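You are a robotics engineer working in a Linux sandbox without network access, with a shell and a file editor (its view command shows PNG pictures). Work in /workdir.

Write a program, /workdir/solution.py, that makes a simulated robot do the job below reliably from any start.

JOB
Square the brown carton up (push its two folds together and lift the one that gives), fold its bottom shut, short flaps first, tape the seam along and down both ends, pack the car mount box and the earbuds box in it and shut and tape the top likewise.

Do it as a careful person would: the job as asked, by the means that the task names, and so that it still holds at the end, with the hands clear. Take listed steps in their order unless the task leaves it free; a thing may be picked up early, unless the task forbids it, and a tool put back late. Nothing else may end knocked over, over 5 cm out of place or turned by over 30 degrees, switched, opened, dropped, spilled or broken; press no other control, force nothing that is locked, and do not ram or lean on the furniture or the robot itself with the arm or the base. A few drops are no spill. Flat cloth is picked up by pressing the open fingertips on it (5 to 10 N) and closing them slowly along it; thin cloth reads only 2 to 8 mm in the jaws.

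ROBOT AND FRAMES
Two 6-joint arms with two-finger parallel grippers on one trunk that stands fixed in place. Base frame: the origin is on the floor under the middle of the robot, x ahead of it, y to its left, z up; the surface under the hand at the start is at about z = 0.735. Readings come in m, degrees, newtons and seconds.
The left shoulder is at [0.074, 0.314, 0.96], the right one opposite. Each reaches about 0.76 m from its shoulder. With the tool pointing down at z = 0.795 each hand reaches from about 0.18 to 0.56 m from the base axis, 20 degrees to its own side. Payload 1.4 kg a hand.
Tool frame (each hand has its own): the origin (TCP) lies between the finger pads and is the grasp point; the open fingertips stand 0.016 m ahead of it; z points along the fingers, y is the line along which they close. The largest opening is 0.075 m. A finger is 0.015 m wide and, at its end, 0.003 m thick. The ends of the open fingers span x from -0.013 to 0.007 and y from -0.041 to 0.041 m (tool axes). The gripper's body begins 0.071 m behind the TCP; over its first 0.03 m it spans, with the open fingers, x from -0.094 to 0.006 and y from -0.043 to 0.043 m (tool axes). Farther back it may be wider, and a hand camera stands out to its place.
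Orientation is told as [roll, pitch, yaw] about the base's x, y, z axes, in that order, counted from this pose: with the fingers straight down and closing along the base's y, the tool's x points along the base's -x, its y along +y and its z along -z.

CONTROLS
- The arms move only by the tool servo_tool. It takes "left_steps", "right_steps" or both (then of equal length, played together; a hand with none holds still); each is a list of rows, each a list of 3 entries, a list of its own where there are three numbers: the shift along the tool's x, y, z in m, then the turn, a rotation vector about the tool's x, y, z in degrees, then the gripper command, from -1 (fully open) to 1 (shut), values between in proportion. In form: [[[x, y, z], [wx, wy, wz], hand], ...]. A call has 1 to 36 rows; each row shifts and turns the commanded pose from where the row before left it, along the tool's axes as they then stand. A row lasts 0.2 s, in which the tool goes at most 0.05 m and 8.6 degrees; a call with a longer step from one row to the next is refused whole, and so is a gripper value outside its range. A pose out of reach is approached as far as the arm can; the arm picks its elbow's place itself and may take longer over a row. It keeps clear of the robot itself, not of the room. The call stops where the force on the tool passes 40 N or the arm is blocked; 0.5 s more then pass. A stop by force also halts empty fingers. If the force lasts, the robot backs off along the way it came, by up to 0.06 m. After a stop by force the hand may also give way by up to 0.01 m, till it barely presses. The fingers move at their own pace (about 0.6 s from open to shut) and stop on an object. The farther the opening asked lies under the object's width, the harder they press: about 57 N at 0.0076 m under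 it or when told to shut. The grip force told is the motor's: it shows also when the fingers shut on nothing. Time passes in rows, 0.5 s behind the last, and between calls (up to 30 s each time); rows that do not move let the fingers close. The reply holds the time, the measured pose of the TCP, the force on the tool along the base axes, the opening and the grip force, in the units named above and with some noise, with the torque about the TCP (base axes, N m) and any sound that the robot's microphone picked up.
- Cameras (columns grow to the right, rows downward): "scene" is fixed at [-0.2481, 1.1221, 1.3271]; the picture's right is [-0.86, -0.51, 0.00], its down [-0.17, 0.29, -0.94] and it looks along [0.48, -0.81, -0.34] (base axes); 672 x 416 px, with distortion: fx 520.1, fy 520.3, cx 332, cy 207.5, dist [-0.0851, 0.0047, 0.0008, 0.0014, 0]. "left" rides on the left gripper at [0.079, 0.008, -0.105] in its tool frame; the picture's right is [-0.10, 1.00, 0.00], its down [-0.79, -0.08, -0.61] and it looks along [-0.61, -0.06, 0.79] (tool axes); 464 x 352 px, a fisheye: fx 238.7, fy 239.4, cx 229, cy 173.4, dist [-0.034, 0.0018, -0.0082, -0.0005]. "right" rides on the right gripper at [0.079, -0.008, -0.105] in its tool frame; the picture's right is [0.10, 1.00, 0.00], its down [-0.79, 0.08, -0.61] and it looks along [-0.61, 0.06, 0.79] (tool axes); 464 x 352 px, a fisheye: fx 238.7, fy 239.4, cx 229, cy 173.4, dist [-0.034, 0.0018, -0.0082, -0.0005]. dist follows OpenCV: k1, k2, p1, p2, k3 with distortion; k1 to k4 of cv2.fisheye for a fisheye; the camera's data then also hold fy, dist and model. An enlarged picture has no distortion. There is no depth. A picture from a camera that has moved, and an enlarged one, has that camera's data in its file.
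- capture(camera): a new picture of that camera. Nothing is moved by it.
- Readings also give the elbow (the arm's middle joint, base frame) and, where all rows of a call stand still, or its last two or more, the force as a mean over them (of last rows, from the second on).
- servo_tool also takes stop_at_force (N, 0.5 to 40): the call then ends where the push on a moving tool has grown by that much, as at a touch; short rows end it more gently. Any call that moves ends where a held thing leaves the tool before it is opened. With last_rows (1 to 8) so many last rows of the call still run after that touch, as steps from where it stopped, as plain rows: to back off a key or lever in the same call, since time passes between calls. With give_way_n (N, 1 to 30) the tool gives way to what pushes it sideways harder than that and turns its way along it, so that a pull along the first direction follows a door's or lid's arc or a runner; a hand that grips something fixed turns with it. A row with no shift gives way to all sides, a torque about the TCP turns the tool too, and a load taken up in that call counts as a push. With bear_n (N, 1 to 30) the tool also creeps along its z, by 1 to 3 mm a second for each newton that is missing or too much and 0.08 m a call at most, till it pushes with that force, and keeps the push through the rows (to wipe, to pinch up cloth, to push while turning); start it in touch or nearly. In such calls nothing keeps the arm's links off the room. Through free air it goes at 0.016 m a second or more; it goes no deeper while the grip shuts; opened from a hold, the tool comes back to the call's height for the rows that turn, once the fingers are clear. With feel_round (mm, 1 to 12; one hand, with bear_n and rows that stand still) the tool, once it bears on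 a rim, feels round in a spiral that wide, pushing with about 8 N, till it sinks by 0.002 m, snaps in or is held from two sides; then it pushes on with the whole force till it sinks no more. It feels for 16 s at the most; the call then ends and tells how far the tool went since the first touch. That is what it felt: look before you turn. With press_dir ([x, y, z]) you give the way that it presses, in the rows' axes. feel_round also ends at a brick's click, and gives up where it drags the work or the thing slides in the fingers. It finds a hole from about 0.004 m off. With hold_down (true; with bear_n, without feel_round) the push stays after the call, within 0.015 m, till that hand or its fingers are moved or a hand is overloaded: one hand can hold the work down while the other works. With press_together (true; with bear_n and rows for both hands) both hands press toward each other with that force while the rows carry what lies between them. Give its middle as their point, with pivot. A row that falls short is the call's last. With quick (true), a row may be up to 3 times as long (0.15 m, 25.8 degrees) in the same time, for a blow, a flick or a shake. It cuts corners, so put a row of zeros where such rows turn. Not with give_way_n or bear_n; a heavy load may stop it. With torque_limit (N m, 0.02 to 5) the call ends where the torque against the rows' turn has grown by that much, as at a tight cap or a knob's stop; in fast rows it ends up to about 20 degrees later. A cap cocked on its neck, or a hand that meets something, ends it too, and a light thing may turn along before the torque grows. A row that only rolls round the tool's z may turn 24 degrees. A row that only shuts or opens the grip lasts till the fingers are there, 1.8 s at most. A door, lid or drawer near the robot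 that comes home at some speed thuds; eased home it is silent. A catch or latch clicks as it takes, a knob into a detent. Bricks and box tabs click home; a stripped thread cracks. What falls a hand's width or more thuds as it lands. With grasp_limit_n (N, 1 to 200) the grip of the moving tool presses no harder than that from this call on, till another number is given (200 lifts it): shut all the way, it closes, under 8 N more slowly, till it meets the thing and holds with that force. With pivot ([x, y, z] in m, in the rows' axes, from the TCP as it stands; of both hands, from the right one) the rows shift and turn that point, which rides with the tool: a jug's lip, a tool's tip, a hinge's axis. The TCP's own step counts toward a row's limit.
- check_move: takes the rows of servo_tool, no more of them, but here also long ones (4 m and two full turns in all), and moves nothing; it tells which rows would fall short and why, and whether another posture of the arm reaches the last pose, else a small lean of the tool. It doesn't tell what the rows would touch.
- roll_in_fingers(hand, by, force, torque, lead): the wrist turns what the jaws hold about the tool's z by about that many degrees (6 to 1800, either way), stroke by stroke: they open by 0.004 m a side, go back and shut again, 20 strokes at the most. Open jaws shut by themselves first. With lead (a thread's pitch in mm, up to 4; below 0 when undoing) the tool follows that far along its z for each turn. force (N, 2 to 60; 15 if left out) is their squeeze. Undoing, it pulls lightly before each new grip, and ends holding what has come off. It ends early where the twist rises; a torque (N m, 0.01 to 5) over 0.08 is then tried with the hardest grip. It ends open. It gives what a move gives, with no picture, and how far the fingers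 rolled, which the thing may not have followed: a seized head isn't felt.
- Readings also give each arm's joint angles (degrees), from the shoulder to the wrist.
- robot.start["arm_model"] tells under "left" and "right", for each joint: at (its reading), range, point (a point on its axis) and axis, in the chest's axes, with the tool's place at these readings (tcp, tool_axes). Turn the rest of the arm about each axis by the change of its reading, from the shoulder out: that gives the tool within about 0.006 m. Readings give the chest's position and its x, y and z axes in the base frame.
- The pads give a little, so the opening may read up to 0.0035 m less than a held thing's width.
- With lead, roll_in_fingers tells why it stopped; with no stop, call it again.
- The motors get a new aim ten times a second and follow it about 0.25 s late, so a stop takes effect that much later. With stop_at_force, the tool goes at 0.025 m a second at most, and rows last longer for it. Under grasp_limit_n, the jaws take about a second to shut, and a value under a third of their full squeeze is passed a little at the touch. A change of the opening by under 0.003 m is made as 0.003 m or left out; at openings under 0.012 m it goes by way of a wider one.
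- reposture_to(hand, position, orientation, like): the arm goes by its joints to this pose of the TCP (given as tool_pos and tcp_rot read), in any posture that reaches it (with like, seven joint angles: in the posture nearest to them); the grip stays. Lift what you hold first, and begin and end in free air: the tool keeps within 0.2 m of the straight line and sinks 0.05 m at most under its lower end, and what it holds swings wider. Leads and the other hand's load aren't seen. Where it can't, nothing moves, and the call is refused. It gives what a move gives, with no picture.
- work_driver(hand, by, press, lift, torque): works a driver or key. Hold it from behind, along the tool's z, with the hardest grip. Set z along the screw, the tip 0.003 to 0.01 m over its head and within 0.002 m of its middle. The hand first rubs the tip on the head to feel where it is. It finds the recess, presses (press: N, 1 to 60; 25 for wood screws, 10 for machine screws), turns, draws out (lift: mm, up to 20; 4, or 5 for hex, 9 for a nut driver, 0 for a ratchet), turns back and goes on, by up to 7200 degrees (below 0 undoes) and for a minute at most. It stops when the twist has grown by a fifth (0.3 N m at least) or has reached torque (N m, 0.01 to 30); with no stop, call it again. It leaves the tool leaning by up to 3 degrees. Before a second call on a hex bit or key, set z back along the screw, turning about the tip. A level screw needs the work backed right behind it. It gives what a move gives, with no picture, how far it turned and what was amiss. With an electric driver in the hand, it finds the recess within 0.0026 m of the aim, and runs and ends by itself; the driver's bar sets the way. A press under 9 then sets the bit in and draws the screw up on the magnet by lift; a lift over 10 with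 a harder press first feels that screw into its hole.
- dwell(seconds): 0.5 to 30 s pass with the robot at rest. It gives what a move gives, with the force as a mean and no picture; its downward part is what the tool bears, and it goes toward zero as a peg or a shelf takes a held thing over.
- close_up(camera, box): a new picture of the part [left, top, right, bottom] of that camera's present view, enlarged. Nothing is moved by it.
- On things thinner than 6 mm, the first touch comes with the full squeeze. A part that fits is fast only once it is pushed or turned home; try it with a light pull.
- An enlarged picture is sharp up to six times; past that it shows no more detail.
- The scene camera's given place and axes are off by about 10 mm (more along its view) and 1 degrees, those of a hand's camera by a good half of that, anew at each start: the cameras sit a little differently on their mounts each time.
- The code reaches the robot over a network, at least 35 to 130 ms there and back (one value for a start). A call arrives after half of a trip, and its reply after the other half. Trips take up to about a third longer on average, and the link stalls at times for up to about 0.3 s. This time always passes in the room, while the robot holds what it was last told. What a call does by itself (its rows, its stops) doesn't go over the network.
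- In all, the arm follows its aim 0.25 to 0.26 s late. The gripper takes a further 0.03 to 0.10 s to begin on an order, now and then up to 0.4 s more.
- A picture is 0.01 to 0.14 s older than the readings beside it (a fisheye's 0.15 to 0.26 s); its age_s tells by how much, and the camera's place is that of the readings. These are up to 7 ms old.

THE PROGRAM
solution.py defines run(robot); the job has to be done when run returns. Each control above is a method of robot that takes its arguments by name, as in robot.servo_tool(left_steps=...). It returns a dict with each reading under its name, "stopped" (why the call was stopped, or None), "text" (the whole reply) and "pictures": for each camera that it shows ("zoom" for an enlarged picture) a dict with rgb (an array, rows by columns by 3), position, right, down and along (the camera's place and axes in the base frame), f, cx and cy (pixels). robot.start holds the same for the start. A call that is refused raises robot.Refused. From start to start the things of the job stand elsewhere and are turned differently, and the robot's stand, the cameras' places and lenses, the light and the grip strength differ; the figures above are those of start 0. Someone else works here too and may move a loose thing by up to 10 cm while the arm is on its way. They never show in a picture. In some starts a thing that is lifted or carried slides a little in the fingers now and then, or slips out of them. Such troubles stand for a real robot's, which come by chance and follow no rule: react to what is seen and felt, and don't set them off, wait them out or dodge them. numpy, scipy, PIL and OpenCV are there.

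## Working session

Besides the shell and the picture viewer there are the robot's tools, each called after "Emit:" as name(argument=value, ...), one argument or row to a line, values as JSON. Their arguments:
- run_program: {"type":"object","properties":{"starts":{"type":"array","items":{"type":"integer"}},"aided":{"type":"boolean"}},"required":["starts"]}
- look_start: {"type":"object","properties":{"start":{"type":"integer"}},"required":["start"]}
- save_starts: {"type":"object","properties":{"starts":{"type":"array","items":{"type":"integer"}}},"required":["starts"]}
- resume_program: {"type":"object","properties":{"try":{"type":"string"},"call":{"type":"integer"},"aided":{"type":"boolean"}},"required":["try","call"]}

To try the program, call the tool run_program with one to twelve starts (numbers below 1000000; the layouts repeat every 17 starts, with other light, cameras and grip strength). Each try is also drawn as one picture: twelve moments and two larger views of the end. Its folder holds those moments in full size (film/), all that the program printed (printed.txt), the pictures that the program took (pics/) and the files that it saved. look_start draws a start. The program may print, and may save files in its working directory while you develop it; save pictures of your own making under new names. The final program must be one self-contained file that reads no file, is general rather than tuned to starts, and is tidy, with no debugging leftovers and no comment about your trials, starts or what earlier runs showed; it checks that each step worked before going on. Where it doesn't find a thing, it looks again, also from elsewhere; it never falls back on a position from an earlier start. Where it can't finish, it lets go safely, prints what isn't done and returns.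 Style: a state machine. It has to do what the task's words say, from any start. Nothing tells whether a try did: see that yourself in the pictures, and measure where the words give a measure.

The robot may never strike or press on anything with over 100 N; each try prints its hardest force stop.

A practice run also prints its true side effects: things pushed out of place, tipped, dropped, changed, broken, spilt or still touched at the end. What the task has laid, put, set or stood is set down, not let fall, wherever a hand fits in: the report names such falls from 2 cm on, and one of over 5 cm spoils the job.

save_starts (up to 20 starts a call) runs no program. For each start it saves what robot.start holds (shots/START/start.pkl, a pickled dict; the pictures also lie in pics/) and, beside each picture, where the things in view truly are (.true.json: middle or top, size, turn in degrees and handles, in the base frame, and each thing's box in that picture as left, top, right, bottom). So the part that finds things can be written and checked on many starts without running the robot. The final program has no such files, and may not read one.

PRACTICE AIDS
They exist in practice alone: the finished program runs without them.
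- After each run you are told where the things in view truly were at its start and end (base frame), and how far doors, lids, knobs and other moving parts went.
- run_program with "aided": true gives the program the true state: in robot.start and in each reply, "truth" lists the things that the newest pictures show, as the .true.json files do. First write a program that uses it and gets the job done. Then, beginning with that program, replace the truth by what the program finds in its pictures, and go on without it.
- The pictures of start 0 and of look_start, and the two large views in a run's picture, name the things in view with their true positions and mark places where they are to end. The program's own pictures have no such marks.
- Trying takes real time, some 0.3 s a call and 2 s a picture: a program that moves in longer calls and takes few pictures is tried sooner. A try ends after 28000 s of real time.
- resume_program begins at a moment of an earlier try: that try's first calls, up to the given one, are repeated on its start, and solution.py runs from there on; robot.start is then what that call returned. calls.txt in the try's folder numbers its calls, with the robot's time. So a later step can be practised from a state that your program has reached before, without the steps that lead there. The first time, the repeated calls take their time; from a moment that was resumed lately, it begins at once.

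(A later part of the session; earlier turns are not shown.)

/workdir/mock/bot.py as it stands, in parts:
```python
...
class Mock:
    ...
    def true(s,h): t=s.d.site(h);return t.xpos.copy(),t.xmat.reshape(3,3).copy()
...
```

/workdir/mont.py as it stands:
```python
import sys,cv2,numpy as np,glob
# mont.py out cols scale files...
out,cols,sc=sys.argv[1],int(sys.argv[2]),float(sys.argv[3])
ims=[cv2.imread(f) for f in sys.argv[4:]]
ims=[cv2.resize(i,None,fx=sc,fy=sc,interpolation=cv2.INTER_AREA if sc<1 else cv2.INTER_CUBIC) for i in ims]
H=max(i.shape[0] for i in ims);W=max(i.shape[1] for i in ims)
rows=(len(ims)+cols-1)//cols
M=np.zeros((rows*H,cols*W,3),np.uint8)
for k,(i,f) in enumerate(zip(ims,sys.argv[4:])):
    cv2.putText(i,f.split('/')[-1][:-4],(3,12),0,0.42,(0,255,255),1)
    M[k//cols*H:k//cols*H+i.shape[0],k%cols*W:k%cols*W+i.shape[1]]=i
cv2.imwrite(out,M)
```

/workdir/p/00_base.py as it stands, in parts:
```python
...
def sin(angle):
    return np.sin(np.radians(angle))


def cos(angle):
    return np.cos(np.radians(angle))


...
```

```bash
cd /workdir; for f in e25 e27 e29 s6; do echo "#### $f"; cat src/$f.py; done
```

```text
#### e25
ROLL=vec(.1935,.034,0)
def lean(u,sg,be,pit=0):
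    return turn(u*-pit)@frame(-sg*u*sin(be)-UP*cos(be),x=sg*u)
def gunR(u,psi):
    nose=-UP*cos(psi)-u*sin(psi); return frame(cross(u,UP),x=nose)
def true_roller(b):
    if 'red tape gun' not in b.fresh: cap(b)
    t=b.fresh.get('red tape gun')
    if not t: return None
    h=np.array(t['handles'][0]); d=np.array(t['centre'])-h; psi=atan2(-d[1],-d[2])-10.9
    return h+gunR(Y,psi)@vec(.2235,.034,0)+vec(d[0]*2.3,0,0)
class Stroke:
    def __init__(s,b): s.b=b; s.I=np.zeros(3); s.update()
    def update(s):
        s.c,R,a=st(s.b,'carton'); s.u=unit(level(-R[:,0])); s.e=s.c-s.u*.114+UP*.053; s.B=np.stack([s.u,UP,cross(s.u,UP)],1)
    def at(s): return (s.b.right.pose(ROLL)[0]-s.e)@s.B
    def step(s,x,z,psi,Fs=0,Fz=0,speed=.04,tag=''):
        b=s.b; m=s.at(); free=vec(x is not None,z is not None,1)
        t=vec(m[0] if x is None else x,m[1] if z is None else z,0); s.I*=free
        b.move({b.right:Goal(s.e+s.B@(t+s.I),gunR(s.u,psi),SHUT,s.u*Fs+UP*Fz,ROLL)},speed)
        m=s.at(); s.I=np.clip(s.I+.6*(t-m)*free,-.03,.03)
        r=true_roller(b); c=true_carton(b); Rm=b.right.pose()[1]
        print(tag,b.time,'aim',(t*1000).round()[:2],psi,'F',Fs,Fz,'got',(m*1000).round(),'rot err',(rotvec(Rm@gunR(s.u,psi).T)@s.B).round(),'true',None if r is None else ((r-s.e)@s.B*1000).round(),'I',(s.I*1000).round(),'F',b.right.force@s.B.round(),'carton',((c[0]-s.c)@s.B*1000).round())
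        return m
def run(robot):
    b=Body(robot); restore(b); L,Rt=b.arms; Rt.weight,Rt.weight_at=4.1,vec(.09,-.01,0)
    b.move({L:Goal(L.pose()[0]+vec(0,.06,.09),L.pose()[1])}); b.anchor(L); b.anchor(Rt)
    P=lambda y,z:Goal(vec(.44,y,z),lean(Y,1,40,10),OPEN)
    b.move({L:[P(.06,1.0),P(.04,.85),P(-.045,.85),P(0,.86),P(0,1.0)]})
    T=Stroke(b); c,u=T.c,T.u
    H=lambda dz,F:Goal(c+u*.05+UP*(.053+dz),lean(u,1,38,15),0.,-UP*F)
    b.move({L:H(.03,0),Rt:Goal(T.e-u*.04-UP*.045,gunR(u,-45),SHUT,ZERO,ROLL)}); show(b,'hover')
    b.move({L:[H(0,3),H(0,15)]},.05); show(b,'held',L); T.update()
    T.step(-.022,-.045,-45); m=T.step(-.012,-.045,-45,4,tag='wall')
    for z in (-.025,-.009): m=T.step(None,z,-45,4,2)
    s0=m[0]
    for k in range(6):
        m=T.step(s0+.002,.0+.005*k,-42+3*k,2.5,2,tag='corner'); T.I[0]=0
        if m[0]>s0+.008: break
    T.step(s0+.02,m[1],-20,2,0)
    T.step(s0+.025,None,-10,3,-4,tag='top')
    for x in (.04,.06): T.step(x,None,0,3,-6)
    b.move({L:H(0,0)},.05); b.move({L:H(.06,0)})
    b.move({L:Goal(vec(.45,.45,1.05),rpy(0,-40,0),OPEN)},by_joints=True)
    for x,psi in ((.12,20),(.18,45),(.21,58)): m=T.step(x,None,psi,3,-5,speed=.06)
    z=m[1]
    for k in range(6):
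        m=T.step(.222+.006*k,z-.002,62,2,-3,tag='far'); T.I[1]=0
        if m[1]<z-.007: break
    for k in range(1,6):
        m=T.step(None,z-.012-.011*k,66,-1,-3,tag='down')
    zoom_at(b,'scene',T.c+UP*.03+u*.1,45)
#### e27
def lean(u,sg,be,pit=0):
    return turn(u*-pit)@frame(-sg*u*sin(be)-UP*cos(be),x=sg*u)
def across(R):
    """the carton's horizontal axis that is nearest to y, half sizes along it and across it"""
    u=unit(level(R[:,0])); h=(.114,.0785)
    if abs(u[1])<abs(u[0]): u=cross(UP,u); h=h[::-1]
    return u*np.sign(u[1]),h
def spin(b):
    L,Rt=b.arms
    for k in range(2):
        c,R,a=st(b,'before'); u,(hl,hd)=across(R); n=cross(u,UP); top=c[2]+.053
        piv=lambda dz,F:Goal(level(c)+UP*(top+dz),lean(Y,1,30,15),SHUT,-UP*F)
        RR=lean(Y,-1,15,28)
        peg=lambda th,out=0,dz=0:Goal(level(c)+turn(UP*th)@(-n*(hd+.004+out)-u*(hl-.025))+UP*(top-.025+dz),RR,SHUT)
        b.move({L:piv(.04,0),Rt:peg(0,.03,.07)},by_joints=True)
        b.move({L:piv(0,6),Rt:peg(0,.03)},.08); show(b,'ready')
        todo=wrap(180-atan2(u[1],u[0])-90,180)%180 if 0 else 180-atan2(u[1],u[0])
        b.move({Rt:[peg(t) for t in np.linspace(0,todo,10)]},.06); show(b,'turned'); st(b,'turned')
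        b.move({L:piv(.04,0),Rt:peg(todo,.03)},.08); b.move({Rt:peg(todo,.03,.07)})
def flip(b,x1,z1):
    c,R,a=st(b,'before'); u=unit(level(R[:,0])); u*=np.sign(u[1])
    def G(arm,c,u,th,out,F,be):
        n=-u*arm.side; d=turn(u*(th-60))@-UP
        return Goal(c-n*(.114+out),frame(n*sin(be)+d*cos(be),x=-n),gap(.06),n*F)
    b.move({a:G(a,c+UP*.12,u,0,.05,0,45) for a in b.arms},by_joints=True)
    b.move({a:G(a,c,u,0,.03,0,45) for a in b.arms}); b.settle(*b.arms)
    b.move({a:[G(a,c,u,0,.003,0,45),G(a,c,u,0,.003,9,45)] for a in b.arms},.03); show(b,'clamp'); st(b,'clamp')
    e=vec(x1,-.05,z1); peak=.91 if z1>.8 else .865
    W=[(level(c+(e-c)*s)+UP*z,unit(u+(Y-u)*min(1,2*s+.2)),th,45+10*s) for s,z,th in ((0,c[2]+.025,0),(.25,peak,22),(.5,peak,45),(.75,(peak+z1+.03)/2,68),(1,z1+.025,90))]
    for w in W:
        b.move({a:G(a,w[0],w[1],w[2],.003,9,w[3]) for a in b.arms},.06); st(b,'at %d'%w[2]); print('  aim',w[0])
    b.move({a:G(a,e-UP*.004,Y,90,.003,9,55) for a in b.arms},.03); st(b,'down'); show(b,'down')
    b.move({a:[G(a,e,Y,90,.003,0,55),G(a,e,Y,90,.04,0,55)] for a in b.arms},.05); st(b,'free')
    b.move({a:G(a,e+UP*.12,Y,45,.05,0,45) for a in b.arms})
def run(robot):
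    b=Body(robot); restore(b); L,Rt=b.arms
    p,R=Rt.pose(ZERO)
    b.move({L:Goal(vec(.4,.48,1.0),rpy(0,-30,0),SHUT)},by_joints=True); b.anchor(L); b.move({Rt:Goal(p+UP*.08,R,at=ZERO)})
    b.move({Rt:Goal(vec(.46,-.3,1.18),frame(X,x=-UP*.9-Y*.4),at=ZERO)},by_joints=True)
    P=lambda dz:Goal(vec(.385,-.505,.77+dz),rpy(0,0,62-180),at=ZERO)
    b.move({Rt:Goal(*Rt.fk(vec(-35,5,100,20,90,60)),at=ZERO)},by_joints=True)
    b.move({Rt:P(.13)},by_joints=True); show(b,'over',Rt); b.move({Rt:P(.03)}); b.move({Rt:P(-.002)},.03); Rt.weight=0
    b.grip(Rt,OPEN); b.move({Rt:P(.12)}); cap(b,'right'); print(b.fresh.get('red tape gun'))
    spin(b)
    c,R,a=st(b,'spun')
    flip(b,.41,.82); flip(b,.40,.795)
#### e29
def lean(u,sg,be,pit=0):
    return turn(u*-pit)@frame(-sg*u*sin(be)-UP*cos(be),x=sg*u)
def run(robot):
    b=Body(robot); restore(b); L,Rt=b.arms
    for a in b.arms: b.anchor(a)
    c,R,_=st(b,'s0'); u=unit(level(-R[:,0]))
    def P(a,ang,r=.055,d=.005,be=25,M=0):
        n=u*a.side; m=n*cos(ang)+UP*sin(ang)
        return Goal(c+n*.112+UP*.047+r*(-n*sin(ang)+UP*cos(ang))+d*m,lean(u,a.side,be,10),SHUT,-m*M/r)
    b.move({a:P(a,40,d=.04,be=35) for a in b.arms},by_joints=True)
    for hold in (0,10,20,30,60):
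        b.move({a:[P(a,x,be=be,M=.35) for x,be in ((60,30),(85,25),(110,20),(130,15))] for a in b.arms},.06); st(b,'pushed'); show(b,'')
        for k in range(0,hold,30): b.wait(min(hold,30))
        st(b,'held %d'%hold)
        b.move({a:[P(a,x,be=be,d=d) for x,be,d in ((110,20,.01),(85,25,.02),(60,30,.03))] for a in b.arms},.1); c,R,_=st(b,'rel'); u=unit(level(-R[:,0]))
    b.wait(30); cap(b); st(b,'later')
#### s6
exec(open('p/00_base.py').read()); exec(open('p/10_arm.py').read())
np.set_printoptions(precision=3,suppress=True,linewidth=200)
st0={f'{n}_{k}':v for n in('left','right') for k,v in dict(tool_pos=[.3,.3*(1 if n=='left' else -1),.95],tcp_rot=[0,0,0],opening=.075,wrist_force=[0,0,0]).items()}
L,Rt=Arm('left',st0),Arm('right',st0)
BODY=np.array([(x,y,z) for x in(-.094,.006) for y in(-.043,.043) for z in(-.071,-.1)]+[(-.044+.031*np.cos(a),.031*np.sin(a),z) for a in np.arange(8)*np.pi/4 for z in(-.1,-.2)]+[(.087+x,y,-.116+z) for x in(-.016,.016) for y in(-.022,.022) for z in(-.016,.016)]+[(-.088,y,-.06) for y in (-.068,.068)])
def margin(arm,tip,R):
    p=tip-R@TIP; q,m=arm.ik(p,R); B=p+BODY@R.T
    return q,m,np.hypot(np.maximum(B[:,0]-.15,0),np.maximum(B[:,2]-.87,0)).min()*1000,(B[:,2].min()-.741)*1000
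if __name__=='__main__':
  res=[]
  for be,cam,p0,x0,x1,cy in itertools.product((45,50,55,60),(1,-1),(-90,-80,-70,-60,-50),(.44,.48,.52),(.36,.40,.44),(-.04,)):
    mm=99;worst=None
    for zs in ((.867,.90,.82),(.82,.86,.795)):
      for k,z in enumerate(zs):
        for arm in (L,Rt):
            n=-Y*arm.side; d=turn(Y*(p0+45*k))@-UP
            R=frame(n*sin(be)+d*cos(be),x=n*cam)
            q,*m=margin(arm,vec(x0+(x1-x0)*k/2,cy,z)-n*.114,R)
            if min(m[0],m[1]/2,m[2]/2)<mm: mm=min(m[0],m[1]/2,m[2]/2); worst=(q.round(),np.round(m))
    res.append((round(mm,1),be,cam,p0,x0,x1,worst))
  res.sort(key=lambda r:-r[0])
  for r in res[:14]: print(r)
  for r in [r for r in res if r[4]==.44 and r[5]==.44][:5]: print(r)
```

```bash
cd /workdir; cat mock/model.py mock/bot.py mock/run.py mock/run2.py
```

```text
"""Offline stand-in for the work cell, built from measurements of the pictures and readings."""
import numpy as np, mujoco
from scipy.spatial.transform import Rotation as Rot
from scipy.spatial import ConvexHull
import cv2
def s(v): return ' '.join('%.5f'%x for x in np.ravel(v))
def quat(R): return s(Rot.from_matrix(R).as_quat()[[3,0,1,2]])
def Rz(a): return Rot.from_euler('z',a,degrees=True).as_matrix()
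FING=[(-.008,0,.016),(.006,0,.016),(-.008,.003,.016),(.006,.003,.016),(-.013,0,.011),(-.088,0,-.057),(.006,0,-.066),(-.088,0,-.066),(.006,.03,-.066),(.006,.03,-.058),(-.088,.028,-.066),(-.088,.028,-.058)]
def arm(h):
    sg=1 if h=='right' else -1; c='contype="%d" conaffinity="%d"'%((2,5) if sg>0 else (4,3))
    k='rgba=".2 .2 .22 1" '+c; w='rgba=".9 .9 .9 1" '+c
    J=lambda i,ax,fr,d: f'<joint name="{h}{i}" axis="{s(ax)}" frictionloss="{fr}" damping="{d}" armature="{0.03 if i<3 else 0.004}" solimpfriction=".99 .999 .001" solreffriction=".004 1"/>'
    return f'''<body pos="0.06 {-0.3*sg} 0.96" gravcomp="1">{J(0,(0,0,sg),.8,5)}<geom type="cylinder" size=".035 .035" pos="0 0 0" {k} mass=".3"/>
<body pos=".02 0 0" gravcomp="1">{J(1,(0,1,0),1.,5)}<geom name="{h}_upper" type="capsule" fromto="0 0 .03 0 0 .264" size=".036" {w} mass="1.2"/>
<body pos="0 0 .264" gravcomp="1">{J(2,(0,1,0),1.,5)}<geom name="{h}_fore" type="capsule" fromto=".03 0 .06 .245 0 .06" size=".031" {w} mass=".9"/>
<body pos=".245 0 .06" gravcomp="1">{J(3,(0,1,0),.12,1.2)}<geom name="{h}_w4" type="cylinder" fromto=".04 0 -.074 .098 0 -.074" size=".031" {k} mass=".35"/><geom name="{h}_w4b" type="box" pos=".05 0 -.03" size=".025 .028 .025" {k} mass=".05"/>
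<body pos="0 0 -.074" gravcomp="1">{J(4,(-sg,0,0),.1,1.0)}<geom name="{h}_w5" type="cylinder" fromto="0 0 .03 0 0 -.035" size=".031" {k} mass=".35"/>
<body gravcomp="1">{J(5,(0,0,-sg),.06,.6)}<body name="{h}" pos="-.044 0 -.1663" quat="0 0 1 0" gravcomp="1"><site name="{h}"/>
<geom name="{h}_motor" type="cylinder" fromto="-.044 0 -.131 -.044 0 -.085" size=".031" {k} mass=".35"/>
<geom name="{h}_body" type="box" pos="-.044 0 -.079" size=".048 .043 .008" {k} mass=".1"/>
<geom name="{h}_stalk" type="capsule" fromto="-.015 0 -.118 .08 0 -.118" size=".006" {k} mass=".01"/>
<geom name="{h}_cam" type="box" pos=".087 {-.008*sg} -.116" size=".013 .013 .013" euler="0 -37 0" {k} mass=".03"/>
<body gravcomp="1"><joint name="{h}a" type="slide" axis="0 1 0" range="0 .0375" damping="120" armature=".5"/><geom name="{h}_fa" type="mesh" mesh="fa" {k} mass=".05" friction="1 .004 .0001" condim="4"/></body>
<body gravcomp="1"><joint name="{h}b" type="slide" axis="0 -1 0" range="0 .0375" damping="120" armature=".5"/><geom name="{h}_fb" type="mesh" mesh="fb" {k} mass=".05" friction="1 .004 .0001" condim="4"/></body>
</body></body></body></body></body></body></body>'''
L,W,H,FL,T=.22,.15,.101,.076,.0036
def carton(pos,yaw,P):
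    col='rgba=".75 .56 .33 1" friction=".5 .002 .0001" contype="8" conaffinity="15"'
    def panel(name,ln,long):
        hh=H/2 if long else H/2-.004; m=.55
        o=f'<geom name="{name}" type="box" pos="{ln/2} 0 0" size="{ln/2-.002} {hh} {T/2}" mass="{ln*H*m}" {col}/>'
        for e,sg in (('bottom',-1),('top',1)):
            fl=FL if long else FL-.003
            o+=f'<body name="{name} {e} flap" pos="{ln/2} {sg*hh} 0"><joint name="{name} {e} flap" axis="{sg} 0 0" range="-150 150" damping=".002" armature="2e-5"/><geom name="{name} {e} flap" type="box" pos="0 {sg*fl/2} 0" size="{ln/2-(.001 if long else .005)} {fl/2-.0005} {T/2}" mass="{ln*FL*m}" {col}/></body>'
        return o
    j=lambda n,r:f'<joint name="{n}" axis="0 -1 0" range="{r}" damping=".003" armature="1e-4"/>'
    return f'''<body name="carton" pos="{s(pos)}" quat="{quat(Rz(yaw))}"><freejoint name="carton"/><body pos="{-L/2} 0 0" name="front">{panel('front',L,1)}
<body name="right" pos="{L} 0 0">{j('right wall','2 178')}{panel('rightw',W,0)}<body name="back" pos="{W} 0 0">{j('back wall','0 180')}{panel('back',L,1)}
<body name="leftw" pos="{L} 0 0">{j('left wall','0 180')}{panel('leftw',W,0)}</body></body></body></body></body>'''.replace('name="right" pos','name="rightw" pos')
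def gun(pos,yaw):
    c='contype="1" conaffinity="7"'
    return f'''<body name="gun" pos="{s(pos)}" quat="{quat(Rz(yaw))}"><freejoint name="gun"/>
<geom name="handle" type="box" size=".0635 .0125 .015" rgba=".8 .1 .1 1" mass=".06" {c} friction=".8 .004 .0001"/>
<geom name="roll" type="cylinder" pos=".1205 .024 0" size=".0525 .024" rgba=".8 .5 .1 1" mass=".16" {c} friction=".5"/>
<geom name="roller" type="cylinder" pos=".2235 -.034 0" size=".012 .026" rgba=".1 .1 .1 1" mass=".02" {c} friction=".1" priority="1"/>
<geom name="blade" type="box" pos=".208 -.014 0" euler="0 0 47" size=".0063 .0006 .025" rgba=".9 .9 .9 1" mass=".005" {c}/>
<geom name="plate" type="mesh" mesh="plate" rgba=".6 .6 .6 1" mass=".08" {c} friction=".5"/></body>'''
def xml(lay,P=None):
    bx,by=lay['board']
    def box(n,sz,col,m):
        x,y,a=lay[n]; return f'<body name="{n}" pos="{x} {y} {.741+sz[2]/2}" quat="{quat(Rz(a))}"><freejoint name="{n}"/><geom name="{n}" type="box" size="{s(np.array(sz)/2)}" rgba="{col}" mass="{m}" contype="1" conaffinity="7" friction=".6"/></body>'
    pl=[(x,y,z) for x,y in ((.048,-.02),(.048,.037),(.15,.04),(.208,-.0135),(.228,-.03),(.222,-.04)) for z in (-.029,-.027)]
    ex=''.join(f'<exclude body1="{a}" body2="{b}"/>' for a,b in (('front','leftw'),('front','back'),('rightw','leftw')))
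    walls=['front','rightw','back','leftw']
    for w in walls:
        for w2 in walls:
            for e in ('bottom','top'):
                if w!=w2: ex+=f'<exclude body1="{w}" body2="{w2} {e} flap"/>'
    return f'''<mujoco><compiler angle="degree"/><option timestep=".002" integrator="implicitfast" cone="elliptic" impratio="10" noslip_iterations="2"><flag multiccd="enable"/></option>
<default><geom solref=".005 1" solimp=".95 .99 .001"/></default>
<asset><mesh name="fa" vertex="{s(FING)}"/><mesh name="fb" vertex="{s(np.array(FING)*[1,-1,1])}"/><mesh name="plate" vertex="{s(pl)}"/></asset>
<worldbody><geom name="table" type="box" pos="{bx+.15} {by} .715" size=".41 .58 .02" rgba=".95 .95 .92 1" contype="1" conaffinity="7" friction=".5"/>
<geom name="board" type="box" pos="{bx} {by} .736" size=".23 .49 .005" rgba=".55 .58 .62 1" contype="1" conaffinity="7" friction=".5"/>
<geom name="stand" type="box" pos="0 0 .835" size=".148 .43 .035" rgba=".15 .15 .17 1" contype="1" conaffinity="7"/>
<geom name="leaflet" type="box" pos="{bx+.35} {by-.04} .868" euler="0 30 0" size=".002 .2 .145" rgba="1 1 1 1" contype="1" conaffinity="7"/>
{arm('left')}{arm('right')}{carton((*lay['carton'][:2],.743),lay['carton'][2],P)}{gun((*lay['gun'][:2],.77),lay['gun'][2])}
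{box('car mount box',(.055,.105,.048),'.5 .2 .6 1',.15)}{box('earbuds box',(.054,.075,.032),'.95 .7 .1 1',.06)}</worldbody>
<contact>{ex}</contact>
<equality><joint joint1="back wall" joint2="right wall" polycoef="3.14159 -1 0 0 0" solref=".004 1" solimp=".99 .999 .001"/><joint joint1="left wall" joint2="right wall" solref=".004 1" solimp=".99 .999 .001"/>
<joint joint1="lefta" joint2="leftb" solref=".004 1" solimp=".99 .999 .001"/><joint joint1="righta" joint2="rightb" solref=".004 1" solimp=".99 .999 .001"/></equality></mujoco>'''
def hulls(m):
    out=[]
        t,z=m.geom_type[g],m.geom_size[g]; a=np.arange(10)*np.pi/5; ring=np.c_[np.cos(a),np.sin(a),0*a]*z[0]
        if t==6: v=np.array([(x,y,w) for x in(-1,1) for y in(-1,1) for w in(-1,1)])*z
        elif t==5: v=np.r_[ring+[0,0,z[1]],ring-[0,0,z[1]]]
        elif t==3: v=np.r_[ring+[0,0,z[1]],ring-[0,0,z[1]],ring*.6+[0,0,z[1]+z[0]*.8],ring*.6-[0,0,z[1]+z[0]*.8]]
        else: i=m.geom_dataid[g]; v=m.mesh_vert[m.mesh_vertadr[i]:m.mesh_vertadr[i]+m.mesh_vertnum[i]].astype(float)
        hl=ConvexHull(v); eq=np.unique(hl.equations.round(5),axis=0); faces=[]
        for e in eq:
            p=v[abs(v@e[:3]+e[3])<2e-5]
            if len(p)<3: continue
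            c=p.mean(0);u=(p[0]-c);u/=np.linalg.norm(u)+1e-12;w=np.cross(e[:3],u)
            faces.append((p[np.argsort(np.arctan2((p-c)@w,(p-c)@u))],e[:3]))
        out.append(faces)
    return out
def view(pos,at,f=620,size=(520,400)):
    al=np.array(at,float)-pos;al/=np.linalg.norm(al);r=np.cross(al,[0,0,1]);r/=np.linalg.norm(r)
    return dict(position=np.array(pos,float),along=al,right=r,down=np.cross(al,r),f=f,cx=size[0]/2,cy=size[1]/2,size=size)
def render(m,d,Hs,cam,hide=()):
    w,h=cam['size'];img=np.full((h,w,3),60,np.uint8);zb=np.zeros((h,w),np.float32);ids=np.zeros((h,w),np.int32);n=0
    C=np.array([cam['right'],cam['down'],cam['along']]);U,V=np.meshgrid((np.arange(w)-cam['cx'])/cam['f'],(np.arange(h)-cam['cy'])/cam['f'])
    for g,faces in enumerate(Hs):
        if any(k in (m.geom(g).name or '') for k in hide): continue
        R=C@d.geom_xmat[g].reshape(3,3);p=C@(d.geom_xpos[g]-cam['position'])
        for P,nr in faces:
            Q=P@R.T+p;N=R@nr;dd=N@Q[0]
            if dd>=0: continue
            if Q[:,2].min()<.02:
                o=[]
                for a,b in zip(Q,np.roll(Q,-1,0)):
                    if a[2]>=.02:o.append(a)
                    if (a[2]>=.02)!=(b[2]>=.02):o.append(a+(b-a)*(.02-a[2])/(b[2]-a[2]))
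                if len(o)<3: continue
                Q=np.array(o)
            uv=Q[:,:2]/Q[:,2:]*cam['f']+[cam['cx'],cam['cy']]
            x0,y0=np.maximum(uv.min(0).astype(int),0);x1,y1=np.minimum(uv.max(0).astype(int)+2,[w,h])
            if x1<=x0 or y1<=y0: continue
            k=np.zeros((y1-y0,x1-x0),np.uint8);cv2.fillConvexPoly(k,np.round((uv-[x0,y0])*8).astype(np.int32),1,shift=3)
            sl=np.s_[y0:y1,x0:x1];iz=np.minimum((N[0]*U[sl]+N[1]*V[sl]+N[2])/dd,1/Q[:,2].min());ok=(k>0)&(iz>zb[sl]);n+=1
            zb[sl][ok]=iz[ok];ids[sl][ok]=g+1
            img[sl][ok]=np.clip((m.geom_rgba[g,[2,1,0]]*.85+.12)*255*(.7+.35*(C.T@N)@[-.35,.3,.88]),0,255)
    e=(ids!=np.roll(ids,1,0))|(ids!=np.roll(ids,1,1));img[e]//=2
    return img
import sys,json,pickle,copy,os
sys.path.insert(0,os.path.dirname(__file__))
from model import *
_g={};exec(open('/workdir/src/x_lib.py').read(),_g)
ik,rpy,to_rpy,rv,to_rv,QLO,QHI=[_g[k] for k in 'ik rpy to_rpy rv to_rv QLO QHI'.split()]
REF=np.array([0,0,90,90,90,0.]);KP=np.array([80,80,80,11,11,11.]);HANDS=('left','right')
BOARD={0:(.485,-.085),7:(.535,-.092)}
def layout(n):
    n%=17;T={}
    for c in ('scene','left','right'):
        for t in json.load(open(f'/workdir/shots/{n}/pics/000_{c}.true.json'))['things']: T[t['name']]=t
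    f=lambda k:(*T[k]['centre'][:2],T[k]['yaw'])
    b=T['packing board']['centre'][:2] if 'packing board' in T else BOARD[n]
    lay={'board':b,'carton':f('brown carton'),'gun':(b[0]-.097,b[1]-.385,10.),'car mount box':f('car mount box'),'earbuds box':f('earbuds box')}
    S=pickle.load(open(f'/workdir/shots/{n}/start.pkl','rb'));lay['q']={h:np.delete(S[h+'_joint angles'],2) for h in HANDS}
    return lay
FLAPS=[f'{w} {e} flap' for w in('front','rightw','back','leftw') for e in('bottom','top')]
class Refused(Exception): pass
class Mock:
    Refused=Refused
    def __init__(s,n=0,lay=None,err=0,seed=0,film=2.0):
        lay={**layout(n),**(lay or {})};s.lay=lay;s.rng=np.random.default_rng(seed)
        s.m=m=mujoco.MjModel.from_xml_string(xml(lay));s.d=d=mujoco.MjData(m);s.H=hulls(m)
        s.qa={h:np.array([m.joint(f'{h}{i}').qposadr[0] for i in range(6)]) for h in HANDS}
        s.va={h:np.array([m.joint(f'{h}{i}').dofadr[0] for i in range(6)]) for h in HANDS}
        s.off={h:np.radians(s.rng.normal(size=6)*[.3,.4,.4,1.5,1.5,2])*err for h in HANDS}
        s.cmd={};s.grip={h:-1. for h in HANDS};s.glim={h:57. for h in HANDS};s.aim={};s.qt={}
        for h in HANDS:
            s.qt[h]=np.radians(lay['q'][h]-REF);s.aim[h]=s.qt[h].copy();d.qpos[s.qa[h]]=s.qt[h]+s.off[h]
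            d.joint(h+'a').qpos=d.joint(h+'b').qpos=.0375;m.jnt_stiffness[[m.joint(f'{h}{i}').id for i in range(6)]]=KP;m.qpos_spring[s.qa[h]]=d.qpos[s.qa[h]]
        d.joint('right wall').qpos=d.joint('left wall').qpos=np.radians(2);d.joint('back wall').qpos=np.radians(178)
        s.d2=mujoco.MjData(m);s.frames=[];s.film=film;s.nextf=0;s.hits={};s.calls=0;s.pics=0;s.hook=None
        s.cams=[view((.15,.62,1.3),(.42,-.05,.84)),view((1.0,-.45,1.35),(.40,-.05,.84))]
        s.aff=0;s.hinges();mujoco.mj_forward(m,d)
        for h in HANDS: s.cmd[h]=s.read(h)
        s.run(.3);s.start=s.reply()
    def hinges(s):
        m=s.m;j=m.joint('right wall');m.jnt_stiffness[j.id]=.15;m.dof_frictionloss[j.dofadr]=.05;m.qpos_spring[j.qposadr]=1.35
        m.dof_solimp[j.dofadr]=[.99,.999,.001,.5,2];m.dof_solref[j.dofadr]=[.004,1]
        for f in FLAPS:
            j=m.joint(f);m.jnt_stiffness[j.id]=.02;m.dof_frictionloss[j.dofadr]=.03;m.dof_solimp[j.dofadr]=[.99,.999,.001,.5,2];m.dof_solref[j.dofadr]=[.004,1]
    def creases(s):
        a=15 if s.d.joint('right wall').qpos[0]>.5 else 7
        if a!=s.aff:
            s.aff=a
            for g in range(s.m.ngeom):
                if s.m.geom_contype[g]==8: s.m.geom_conaffinity[g]=a
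    def read(s,h):
        s.d2.qpos[:]=s.d.qpos;s.d2.qpos[s.qa[h]]-=s.off[h];mujoco.mj_kinematics(s.m,s.d2);t=s.d2.site(h)
        return t.xpos.copy(),t.xmat.reshape(3,3).copy()
    def true(s,h): t=s.d.site(h);return t.xpos.copy(),t.xmat.reshape(3,3).copy()
    def body(s,n): t=s.d.body(n);return t.xpos.copy(),t.xmat.reshape(3,3).copy()
    def wrench(s,h):
        J=np.zeros((6,s.m.nv));mujoco.mj_jacSite(s.m,s.d,J[:3],J[3:],s.m.site(h).id);J=J[:,s.va[h]]
        tau=KP*(s.m.qpos_spring[s.qa[h]]-s.d.qpos[s.qa[h]])-s.m.dof_damping[s.va[h]]*s.d.qvel[s.va[h]]
        return -np.linalg.solve(J@J.T+1e-3*np.eye(6),J@tau)
    def run(s,T):
        m,d=s.m,s.d
        for _ in range(int(round(T/.01))):
            for h in HANDS:
                s.aim[h]+=(s.qt[h]-s.aim[h])*.07;m.qpos_spring[s.qa[h]]=s.aim[h]+s.off[h]
                o=d.joint(h+'a').qpos[0]*2;want=.075*(1-s.grip[h])/2-(.008 if s.grip[h]>.995 else 0)
                f=np.clip((want-o)*7500,-s.glim[h],57);f=np.clip(f,-s.glim[h],15)
                if abs(d.joint(h+'a').qvel[0])>.062: f=np.clip(f,-7,7)
                d.joint(h+'a').qfrc_applied=d.joint(h+'b').qfrc_applied=f
            s.creases();mujoco.mj_step(m,d,5)
            if s.hook: s.hook(s)
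            if s.film and d.time>=s.nextf: s.nextf=d.time+s.film;s.frames.append((d.time,d.qpos.copy()))
        f=np.zeros(6)
        for i in range(d.ncon):
            a,b=[m.geom(g).name for g in d.contact.geom[i]];ra,rb=[x.startswith(('left_','right_')) for x in(a,b)]
            fa,fb=[x.endswith(('_fa','_fb')) for x in(a,b)]
            if (ra and not fa) or (rb and not fb) or (ra and rb) or ((ra or rb) and ({a,b}&{'stand','leaflet'})) or 'leaflet' in(a,b) and 'table' not in (a,b):
                mujoco.mj_contactForce(m,d,i,f)
                if f[0]>.05:
                    k=tuple(sorted((a,b)));o=s.hits.get(k,(round(d.time,1),0,0));s.hits[k]=(o[0],round(d.time,1),round(float(max(o[2],f[0])),1))
    def truth(s):
        d=s.d;p,R=s.body('carton');out=[dict(name='brown carton',centre=p.round(3).tolist(),yaw=round(np.degrees(np.arctan2(R[1,0],R[0,0]))),tilt=round(np.degrees(np.arccos(np.clip(R[2,2],-1,1)))))]
        for f in FLAPS+['right wall']: out.append(dict(name='brown carton '+f.replace('w ',' '),now=float(np.degrees(d.joint(f).qpos[0]))))
        return out
    def reply(s,stopped=None):
        r=dict(stopped=stopped,text='',time_s=round(s.d.time,1),pictures={},truth=s.truth())
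        for h in HANDS:
            p,R=s.read(h);w=s.wrench(h);q=np.degrees(s.d.qpos[s.qa[h]]-s.off[h])+REF
            r.update({h+'_tool_pos':p.round(4).tolist(),h+'_tcp_rot':to_rpy(R).round(1).tolist(),h+'_wrist_force':w[:3].round(1).tolist(),h+'_mean force':w[:3].round(1).tolist(),h+'_torque':w[3:].round(2).tolist(),h+'_opening':round(max(0,s.d.joint(h+'a').qpos[0]*2),4),h+'_finger_force':abs(s.d.joint(h+'a').qfrc_applied[0]),h+'_joint angles':np.insert(q,2,0).round(1).tolist()})
        return r
    def servo_tool(s,left_steps=None,right_steps=None,stop_at_force=None,grasp_limit_n=None,**kw):
        rows={h:r for h,r in zip(HANDS,(left_steps,right_steps)) if r};n=len(next(iter(rows.values())));s.calls+=1
        if not 1<=n<=36 or any(len(r)!=n for r in rows.values()): raise Refused('rows')
        for h,r in rows.items():
            if grasp_limit_n: s.glim[h]=min(57,grasp_limit_n)
            for a,w,g in r:
                if np.linalg.norm(a)>.0501 or np.linalg.norm(w)>8.61 or abs(g)>1: raise Refused('step %s %s %s'%(a,w,g))
        s.run(.1);f0={h:s.wrench(h)[:3] for h in rows};stop=None
        for i in range(n):
            k=4 if not stop_at_force else max(4,int(np.ceil(max(np.linalg.norm(r[i][0]) for r in rows.values())/.025/.05)))
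            if all(not np.any(r[i][0]) and not np.any(r[i][1]) for r in rows.values()) and any(abs(r[i][2]-s.grip[h])>.01 for h,r in rows.items()): k=16
            b={h:s.cmd[h] for h in rows}
            for j in range(1,k+1):
                for h,r in rows.items():
                    p,R=b[h];s.cmd[h]=(p+R@np.array(r[i][0])*j/k,R@rv(np.array(r[i][1])*j/k));s.grip[h]=r[i][2]
                    q,mg=ik(h,*s.cmd[h])
                    if (mg<0 or abs(np.radians(q-REF)-s.qt[h]).max()>.3) and j==k: print('MOCK: reach t=%.1f'%s.d.time,h,q.round(),round(mg,1))
                    s.qt[h]=np.radians(np.clip(q,QLO,QHI)-REF)
                s.run(.05)
                for h in rows:
                    f=s.wrench(h)[:3];dr=b[h][1]@np.array(rows[h][i][0]);nd=np.linalg.norm(dr)
                    if np.linalg.norm(f)>40: stop='the force on the tool passed its limit'
                    elif stop_at_force and nd>0 and -(f-f0[h])@dr/nd>stop_at_force: stop='touch'
                if stop: break
            if stop: break
        if stop:
            for h in rows: s.cmd[h]=s.read(h);s.qt[h]=s.d.qpos[s.qa[h]]-s.off[h]
        s.run(.55);return s.reply(stop)
    def dwell(s,seconds): s.run(min(seconds,2));return s.reply()
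    def capture(s,camera): s.run(.15);s.pics+=1;r=s.reply();r['pictures'][camera]=None;return r
    def shot(s,qpos=None,cams=None,hide=()):
        s.d2.qpos[:]=s.d.qpos if qpos is None else qpos;mujoco.mj_kinematics(s.m,s.d2)
        return [render(s.m,s.d2,s.H,c,hide) for c in cams or s.cams]
    def save(s,fn,n=12,t0=0,t1=1e9,cam=0,cols=4,sc=.75,hide=()):
        F=[f for f in s.frames if t0<=f[0]<=t1]+([(s.d.time,s.d.qpos.copy())] if t1>s.d.time else []);ims=[]
        for i in np.linspace(0,len(F)-1,n).round().astype(int):
            im=s.shot(F[i][1],[s.cams[cam] if isinstance(cam,int) else cam],hide)[0];im=cv2.resize(im,None,fx=sc,fy=sc,interpolation=cv2.INTER_AREA);cv2.putText(im,'%.1f'%F[i][0],(3,13),0,.45,(0,255,255),1);ims.append(im)
        cv2.imwrite(fn,np.vstack([np.hstack(ims[i:i+cols]) for i in range(0,n,cols)]))
import sys,time;sys.path.insert(0,'/workdir/mock')
from bot import *
g={};exec(open('/workdir/solution.py').read(),g)
r=Mock(int(sys.argv[1]) if len(sys.argv)>1 else 0,film=.5);t=time.time()
try: g['run'](r)
finally:
    print('sim',r.d.time,'real',time.time()-t,r.hits);r.save('/workdir/v/m.png',cam=int(sys.argv[2]) if len(sys.argv)>2 else 0)
import sys,time;sys.path.insert(0,'/workdir/mock')
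from bot import *
g={};exec(open('/workdir/solution.py').read(),g)
r=Mock(0,film=.5);t=time.time();d=r.d
for n in('right wall','left wall','back wall'): d.joint(n).qpos=np.pi/2
if sys.argv[1]=='lying': d.joint('carton').qpos[:2]=(.42,.01)
if sys.argv[1]=='up':
    R=g['Ry'](90)@g['Rz'](-90);d.joint('carton').qpos=[float(sys.argv[3])-.075 if len(sys.argv)>3 else .355,0,.868,*Rot.from_matrix(R).as_quat()[[3,0,1,2]]]
r.run(.3);r.start=r.reply()
try: g['run'](r)
finally:
    print('sim',r.d.time,'real',time.time()-t,r.hits);r.save('/workdir/v/m.png',cam=int(sys.argv[2]) if len(sys.argv)>2 else 0)
```

```bash
cd /workdir; python3 mont.py v/a.png 3 0.8 shots/{0,1,2,3,4,5,6,7,8}/pics/000_scene.png; python3 mont.py v/b.png 3 0.8 shots/{9,10,11,12,13,14,15,16}/pics/000_scene.png; cat shots/3/pics/000_scene.true.json | head -c 2500; cat src/vt.py; cat src/c1.py | head -60
```

```text
{"time_s": 0.0, "things": [{"name": "brown carton", "centre": [0.328, -0.148, 0.743], "size": [0.22, 0.101, 0.004], "yaw": -90.0, "tilt": 0, "foot_top_z": [0.741, 0.744], "box": [308, 249, 353, 274]}, {"name": "car mount box", "centre": [0.257, 0.044, 0.765], "size": [0.055, 0.105, 0.048], "yaw": -131.0, "tilt": 0, "foot_top_z": [0.741, 0.789], "box": [318, 277, 365, 344]}, {"name": "brown carton inside", "top": [0.284, -0.148, 0.819], "size": [0.208, 0.138], "yaw": -90.0}, {"name": "earbuds box", "centre": [0.46, 0.151, 0.757], "size": [0.054, 0.075, 0.032], "yaw": 121.0, "tilt": 0, "foot_top_z": [0.741, 0.773], "box": [199, 291, 243, 324]}, {"name": "brown carton back wall", "centre": [0.329, -0.298, 0.752], "moves": "turns", "axis": [-1.0, 0.0, 0.0], "pivot": [0.329, -0.408, 0.75], "now": 178.0, "shut_open": [90.0, 0.0], "box": [344, 121, 432, 214]}, {"name": "packing board", "centre": [0.378, -0.223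, 0.738], "size": [0.98, 0.46, 0.006], "yaw": -90.0, "tilt": 0, "foot_top_z": [0.735, 0.741], "box": [130, 46, 529, 425]}, {"name": "brown carton back bottom flap", "centre": [0.24, -0.298, 0.752], "handles": [[0.21, -0.333, 0.752]], "moves": "turns", "axis": [0.0, -1.0, 0.0], "pivot": [0.278, -0.298, 0.752], "now": 0.0, "shut_open": [90.0, 0.0], "box": [389, 137, 463, 228]}, {"name": "brown carton back top flap", "centre": [0.417, -0.297, 0.752], "handles": [[0.447, -0.297, 0.752]], "moves": "turns", "axis": [0.0, 1.0, 0.0], "pivot": [0.379, -0.297, 0.752], "now": 0.0, "shut_open": [90.0, 0.0], "box": [315, 115, 390, 190]}, {"name": "brown carton left wall", "centre": [0.328, -0.113, 0.749], "moves": "turns", "axis": [-1.0, 0.0, 0.0], "pivot": [0.328, -0.188, 0.75], "now": 2.0, "shut_open": [90.0, 0.0], "box": [310, 193, 386, 273]}, {"name": "brown carton front bottom flap", "centre": [0.24, -0.148, 0.743], "handles": [[0.21, -0.112, 0.743]], "moves": "turns", "axis": [0.0, 1.0, 0.0], "pivot": [0.278, -0.148, 0.743], "now": 0.0, "shut_open": [90.0, 0.0], "box": [353, 207, 433, 291]}, {"name": "brown carton front top flap", "centre": [0.417, -0.148, 0.743], "handles": [[0.447, -0.148, 0.743]], "moves": "turns", "axis": [0.0, -1.0, 0.0], "pivot": [0.379, -0.148, 0.743], "now": 0.0, "shut_open": [90.0, 0.0], "box": [278, 177, 345, 249]}, {"name": "brown carton left bottom flap", "centre": [0.243, -0.113, 0.749], "handles": [[0.214, -0.137, 0.75]], "moves": "turns", "axis": [0.0, -1.0, 0.03], "pivot": [0.282, -0.113, 0.749], "now": 0.0, "shut_open": [90.0, 0.0]import glob,json,pickle,base64,sys,time
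for f in sorted(glob.glob('/workdir/p/[0-9]*.py')): exec(open(f).read())
np.set_printoptions(precision=3,suppress=True,linewidth=220)
def draw(v,blocks,sc=2,reach=3,rows=None):
    im=cv2.resize(np.ascontiguousarray(v.lens['rgb'][...,::-1]),None,fx=sc,fy=sc,interpolation=cv2.INTER_CUBIC)
    h=cv2.resize(v.hidden,None,fx=sc,fy=sc,interpolation=0)>0; im[h]=im[h]//2+np.uint8([60,0,0])
    e=v.edges(blocks,reach)
    if e:
        P=v.project(placed(blocks,e.owners,e.places))
        for p,s,d in zip(P,e.strength,e.shift): cv2.circle(im,tuple(np.int32(((p+.5)*sc-.5)*4)),3 if sc<2 else 5,(0,255,0) if s>.3 and abs(d)<1 else (0,255,255) if s>.3 else (0,0,255),-1,shift=2)
    return im[:int(rows*sc)] if rows else im
def mont(ims,cols,fn='/workdir/v/a.png'):
    H,W=max(i.shape[0] for i in ims),max(i.shape[1] for i in ims)
    ims=[cv2.copyMakeBorder(i,0,H-i.shape[0],0,W-i.shape[1],0) for i in ims]; ims+=[ims[0]*0]*(-len(ims)%cols)
    cv2.imwrite(fn,np.vstack([np.hstack(ims[i:i+cols]) for i in range(0,len(ims),cols)]))
def things(L): return {t['name'].replace('brown carton ',''):t for t in L}
exec(open('/workdir/src/vt.py').read())
out={}
for s in map(int,sys.argv[1:]):
    D=pickle.load(open(f'runs/045_start{s}/calib.pkl','rb')); T={}
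    for r in D: T.update(things(r['truth']))
    S=[eval(l) for l in open(f'runs/045_start{s}/state.txt')]
    f,k=vec(*T['brown carton']['centre']),vec(*T['back wall']['centre']); c=(f+k)/2; yaw=atan2(*(k-f)[1::-1])
    B=T['packing board']; blocks=board_blocks(*B['centre'][:2],B['yaw']+90)+flat_blocks(*c[:2],yaw)
    for n,col in (('car mount box','purple'),('earbuds box','yellow')): blocks.append(Block(vec(*T[n]['centre']),turn(UP*T[n]['yaw']),vec(*T[n]['size'])/2,col))
    print(s,T['brown carton']['size'],T['car mount box']['size'],T['earbuds box']['size'],B['size'])
    arms={n:Arm(n,D[0]) for n in ('left','right')}; ims=[]; out[s]=[]
    states=[{n:pickle.loads(base64.b64decode(x)) for n,x in d.items()} for t,d in S]
    for r in D[1:]:
        (n,p),=r['pictures'].items()
        if n=='scene': continue
        v=View(p); a=arms[n]
        sd=min((x[n] for x in states),key=lambda x:norm(x['read_pose'][0]+x['read_pose'][1]@vec(.079,.008*a.side,-.105)-v.eye))
        v.hidden[:]=cv2.dilate(np.uint8((v.rgb.max(2)<75)&(np.ptp(v.rgb,axis=2)<14)),np.ones((7,7)))*(np.arange(352)>125)[:,None]; v.hidden[265:]=1
        v.hidden|=cv2.dilate(np.uint8(v.rgb.max(2)<9),np.ones((7,7)))
        p0=v.eye,v.axes; t=time.time()
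        x,(e,)=fit([v],lambda x:blocks,lambda x:[nudged(p0,x)],np.zeros(6),[.015]*3+[4]*3,(26,20,14,10,6,4,3,2),inner=False)
        v.eye,v.axes=nudged(p0,x); good=((e.strength>.3)&(abs(e.shift)<1)).mean()
        print(n,sd['read_joints'].round(),(x[:3]*1000).round(1),x[3:].round(2),'good %.2f n %d'%(good,len(e.shift)),'%.2fs'%(time.time()-t),round(norm(sd['read_pose'][0]+sd['read_pose'][1]@vec(.079,.008*a.side,-.105)-p0[0])*1000,1))
        out[s].append((n,sd,p0,x,good,p,v.hidden)); ims.append(draw(v,blocks,1,rows=265))
    mont(ims[:12],3); pickle.dump((out[s],[tuple(b) for b in blocks]),open(f'/tmp/c1_{s}.pkl','wb'))
```

View /workdir/v/a.png

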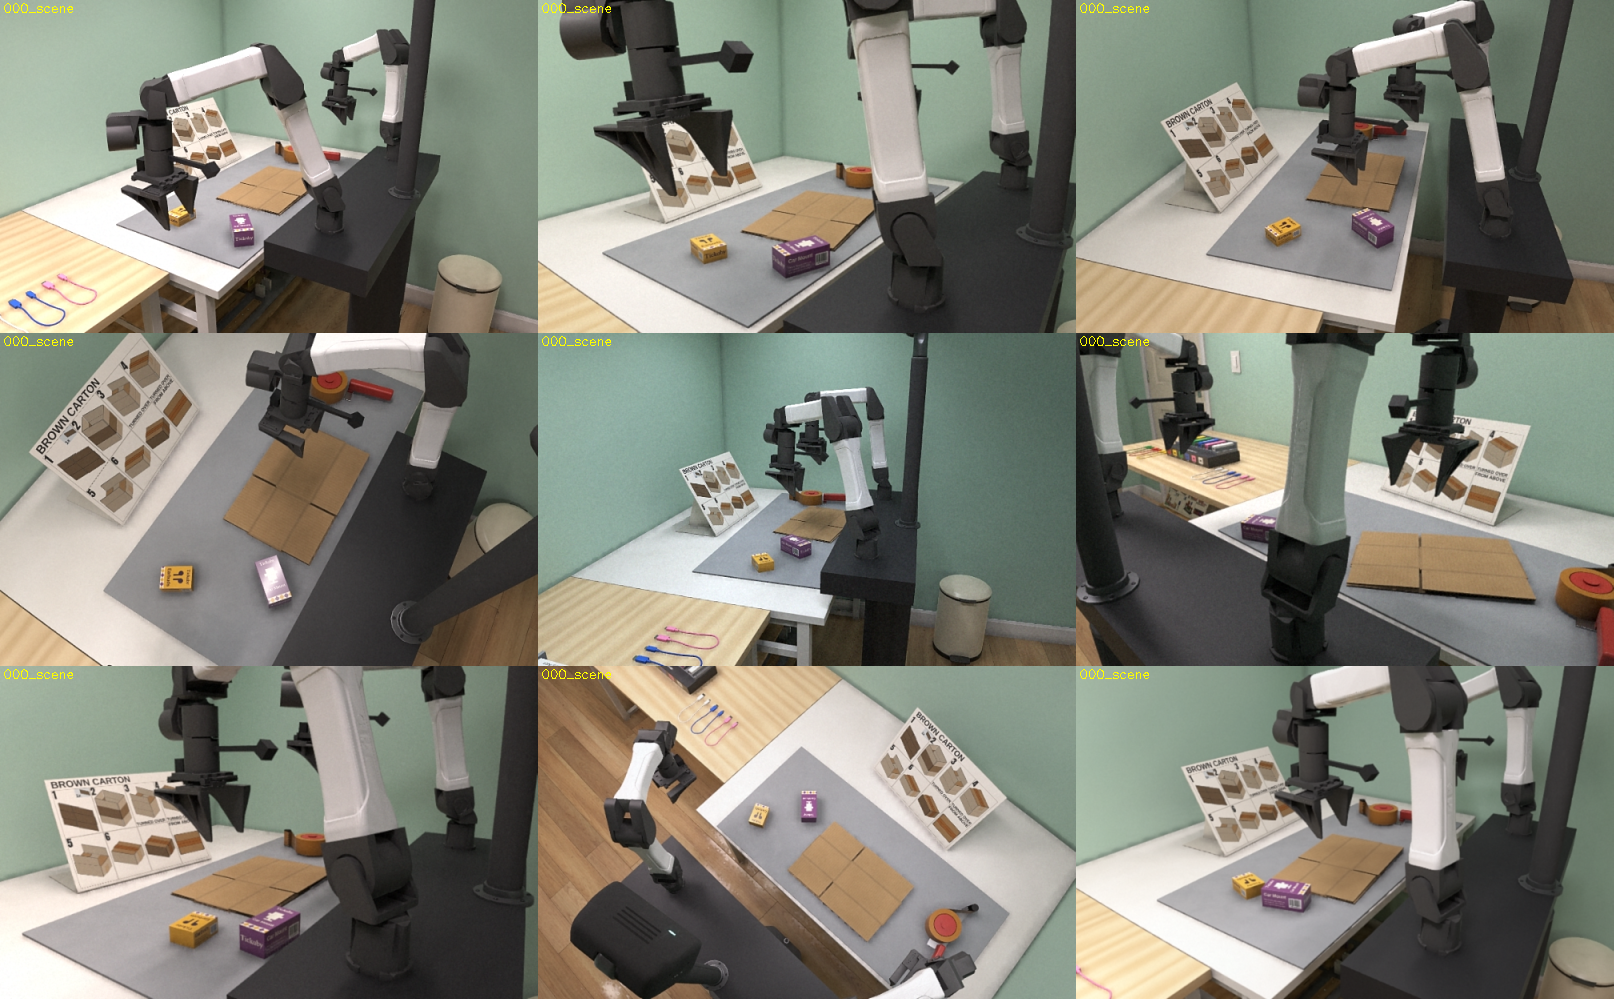

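```bash
cd /workdir; ls v | head -50; ls runs/002*/pics runs/003*/pics | head -40; python3 - <<'E'
import json,numpy as np
for n in range(17):
    T={}
    for c in ('scene','left','right'):
        for t in json.load(open(f'shots/{n}/pics/000_{c}.true.json'))['things']: T[t['name']]=t
    f=lambda k:(*np.round(T[k]['centre'][:2],2).tolist(),round(T[k]['yaw'])) if k in T else None
    c=T['brown carton']; a=np.radians(c['yaw']); fc=np.array(c['centre'][:2])+.075*np.array([np.cos(a),np.sin(a)])
    print(n,'board',f('packing board'),'flat',fc.round(2),round(c['yaw']),'purple',f('car mount box'),'yellow',f('earbuds box'),'gun',f('red tape gun'),[k for k in T if not k.startswith('brown')] if n<2 else '')
E
```

```text
a.png
b.png
m.png
scenes0.png
scenes1.png
runs/002_start13/pics:
000_left.json
000_left.png
000_right.json
000_right.png
000_scene.json
000_scene.png
001_zoom.json
001_zoom.png
002_zoom.json
002_zoom.png

runs/003_start0/pics:
000_left.json
000_left.png
000_right.json
000_right.png
000_scene.json
000_scene.png
003_right.json
003_right.png
004_zoom.json
004_zoom.png
008_right.json
008_right.png
009_zoom.json
009_zoom.png
014_right.json
014_right.png
015_zoom.json
015_zoom.png
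020_right.json
020_right.png
021_zoom.json
021_zoom.png
0 board None flat [ 0.44 -0.08] -90 purple (0.34, 0.27, -138) yellow (0.56, 0.28, 176) gun (0.48, -0.44, 10) ['car mount box', 'earbuds box', 'red tape gun', 'short pink lead', 'short blue lead', 'narrow pink plug', 'wide pink plug', 'short white lead', 'narrow blue plug', 'wide blue plug']
1 board (0.54, -0.14, -90) flat [ 0.51 -0.13] -80 purple (0.37, 0.13, 159) yellow (0.56, 0.21, -107) gun None ['car mount box', 'earbuds box', 'packing board']
2 board (0.49, -0.08, -91) flat [ 0.44 -0.08] -91 purple (0.34, 0.22, 51) yellow (0.57, 0.29, 146) gun None 
3 board (0.38, -0.22, -90) flat [ 0.33 -0.22] -90 purple (0.26, 0.04, -131) yellow (0.46, 0.15, 121) gun None 
4 board (0.39, -0.18, -89) flat [ 0.32 -0.24] -101 purple (0.33, 0.08, -123) yellow (0.41, 0.22, 39) gun (0.39, -0.53, 11) 
5 board (0.54, -0.22, -91) flat [ 0.53 -0.25] -61 purple (0.37, 0.14, -159) yellow (0.4, 0.02, 107) gun (0.52, -0.57, 9) 
6 board (0.48, -0.13, -90) flat [ 0.49 -0.13] -91 purple (0.3, 0.13, 174) yellow (0.43, 0.18, 5) gun None 
7 board None flat [ 0.49 -0.09] -90 purple (0.58, 0.19, 132) yellow (0.44, 0.3, 115) gun (0.53, -0.44, 10) 
8 board (0.53, -0.13, -89) flat [ 0.48 -0.06] -83 purple (0.47, 0.2, -72) yellow (0.59, 0.2, 74) gun (0.53, -0.48, 11) 
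9 board (0.43, -0.1, -90) flat [ 0.38 -0.09] -76 purple (0.37, 0.3, 50) yellow (0.49, 0.19, -43) gun None 
10 board (0.38, -0.25, -90) flat [ 0.39 -0.2 ] -11 purple (0.29, 0.13, -74) yellow (0.41, 0.03, -9) gun None 
11 board (0.44, -0.14, -90) flat [ 0.41 -0.07] -86 purple (0.3, 0.18, -105) yellow (0.52, 0.2, -61) gun None 
12 board (0.39, -0.32, -89) flat [ 0.4  -0.28] -14 purple (0.26, 0.04, 18) yellow (0.42, -0.01, -47) gun None 
13 board (0.54, -0.24, -89) flat [ 0.49 -0.24] -89 purple (0.37, 0.13, -52) yellow (0.58, 0.04, -157) gun None 
14 board (0.44, -0.25, -91) flat [ 0.37 -0.18] -85 purple (0.33, 0.15, -102) yellow (0.47, 0.08, 105) gun None 
15 board (0.44, -0.23, -90) flat [ 0.43 -0.26] -80 purple (0.36, 0.02, 37) yellow (0.47, 0.08, 21) gun None 
16 board (0.42, -0.18, -90) flat [ 0.44 -0.09] -30 purple (0.29, 0.19, 4) yellow (0.48, 0.19, -22) gun (0.42, -0.53, 10) 
```

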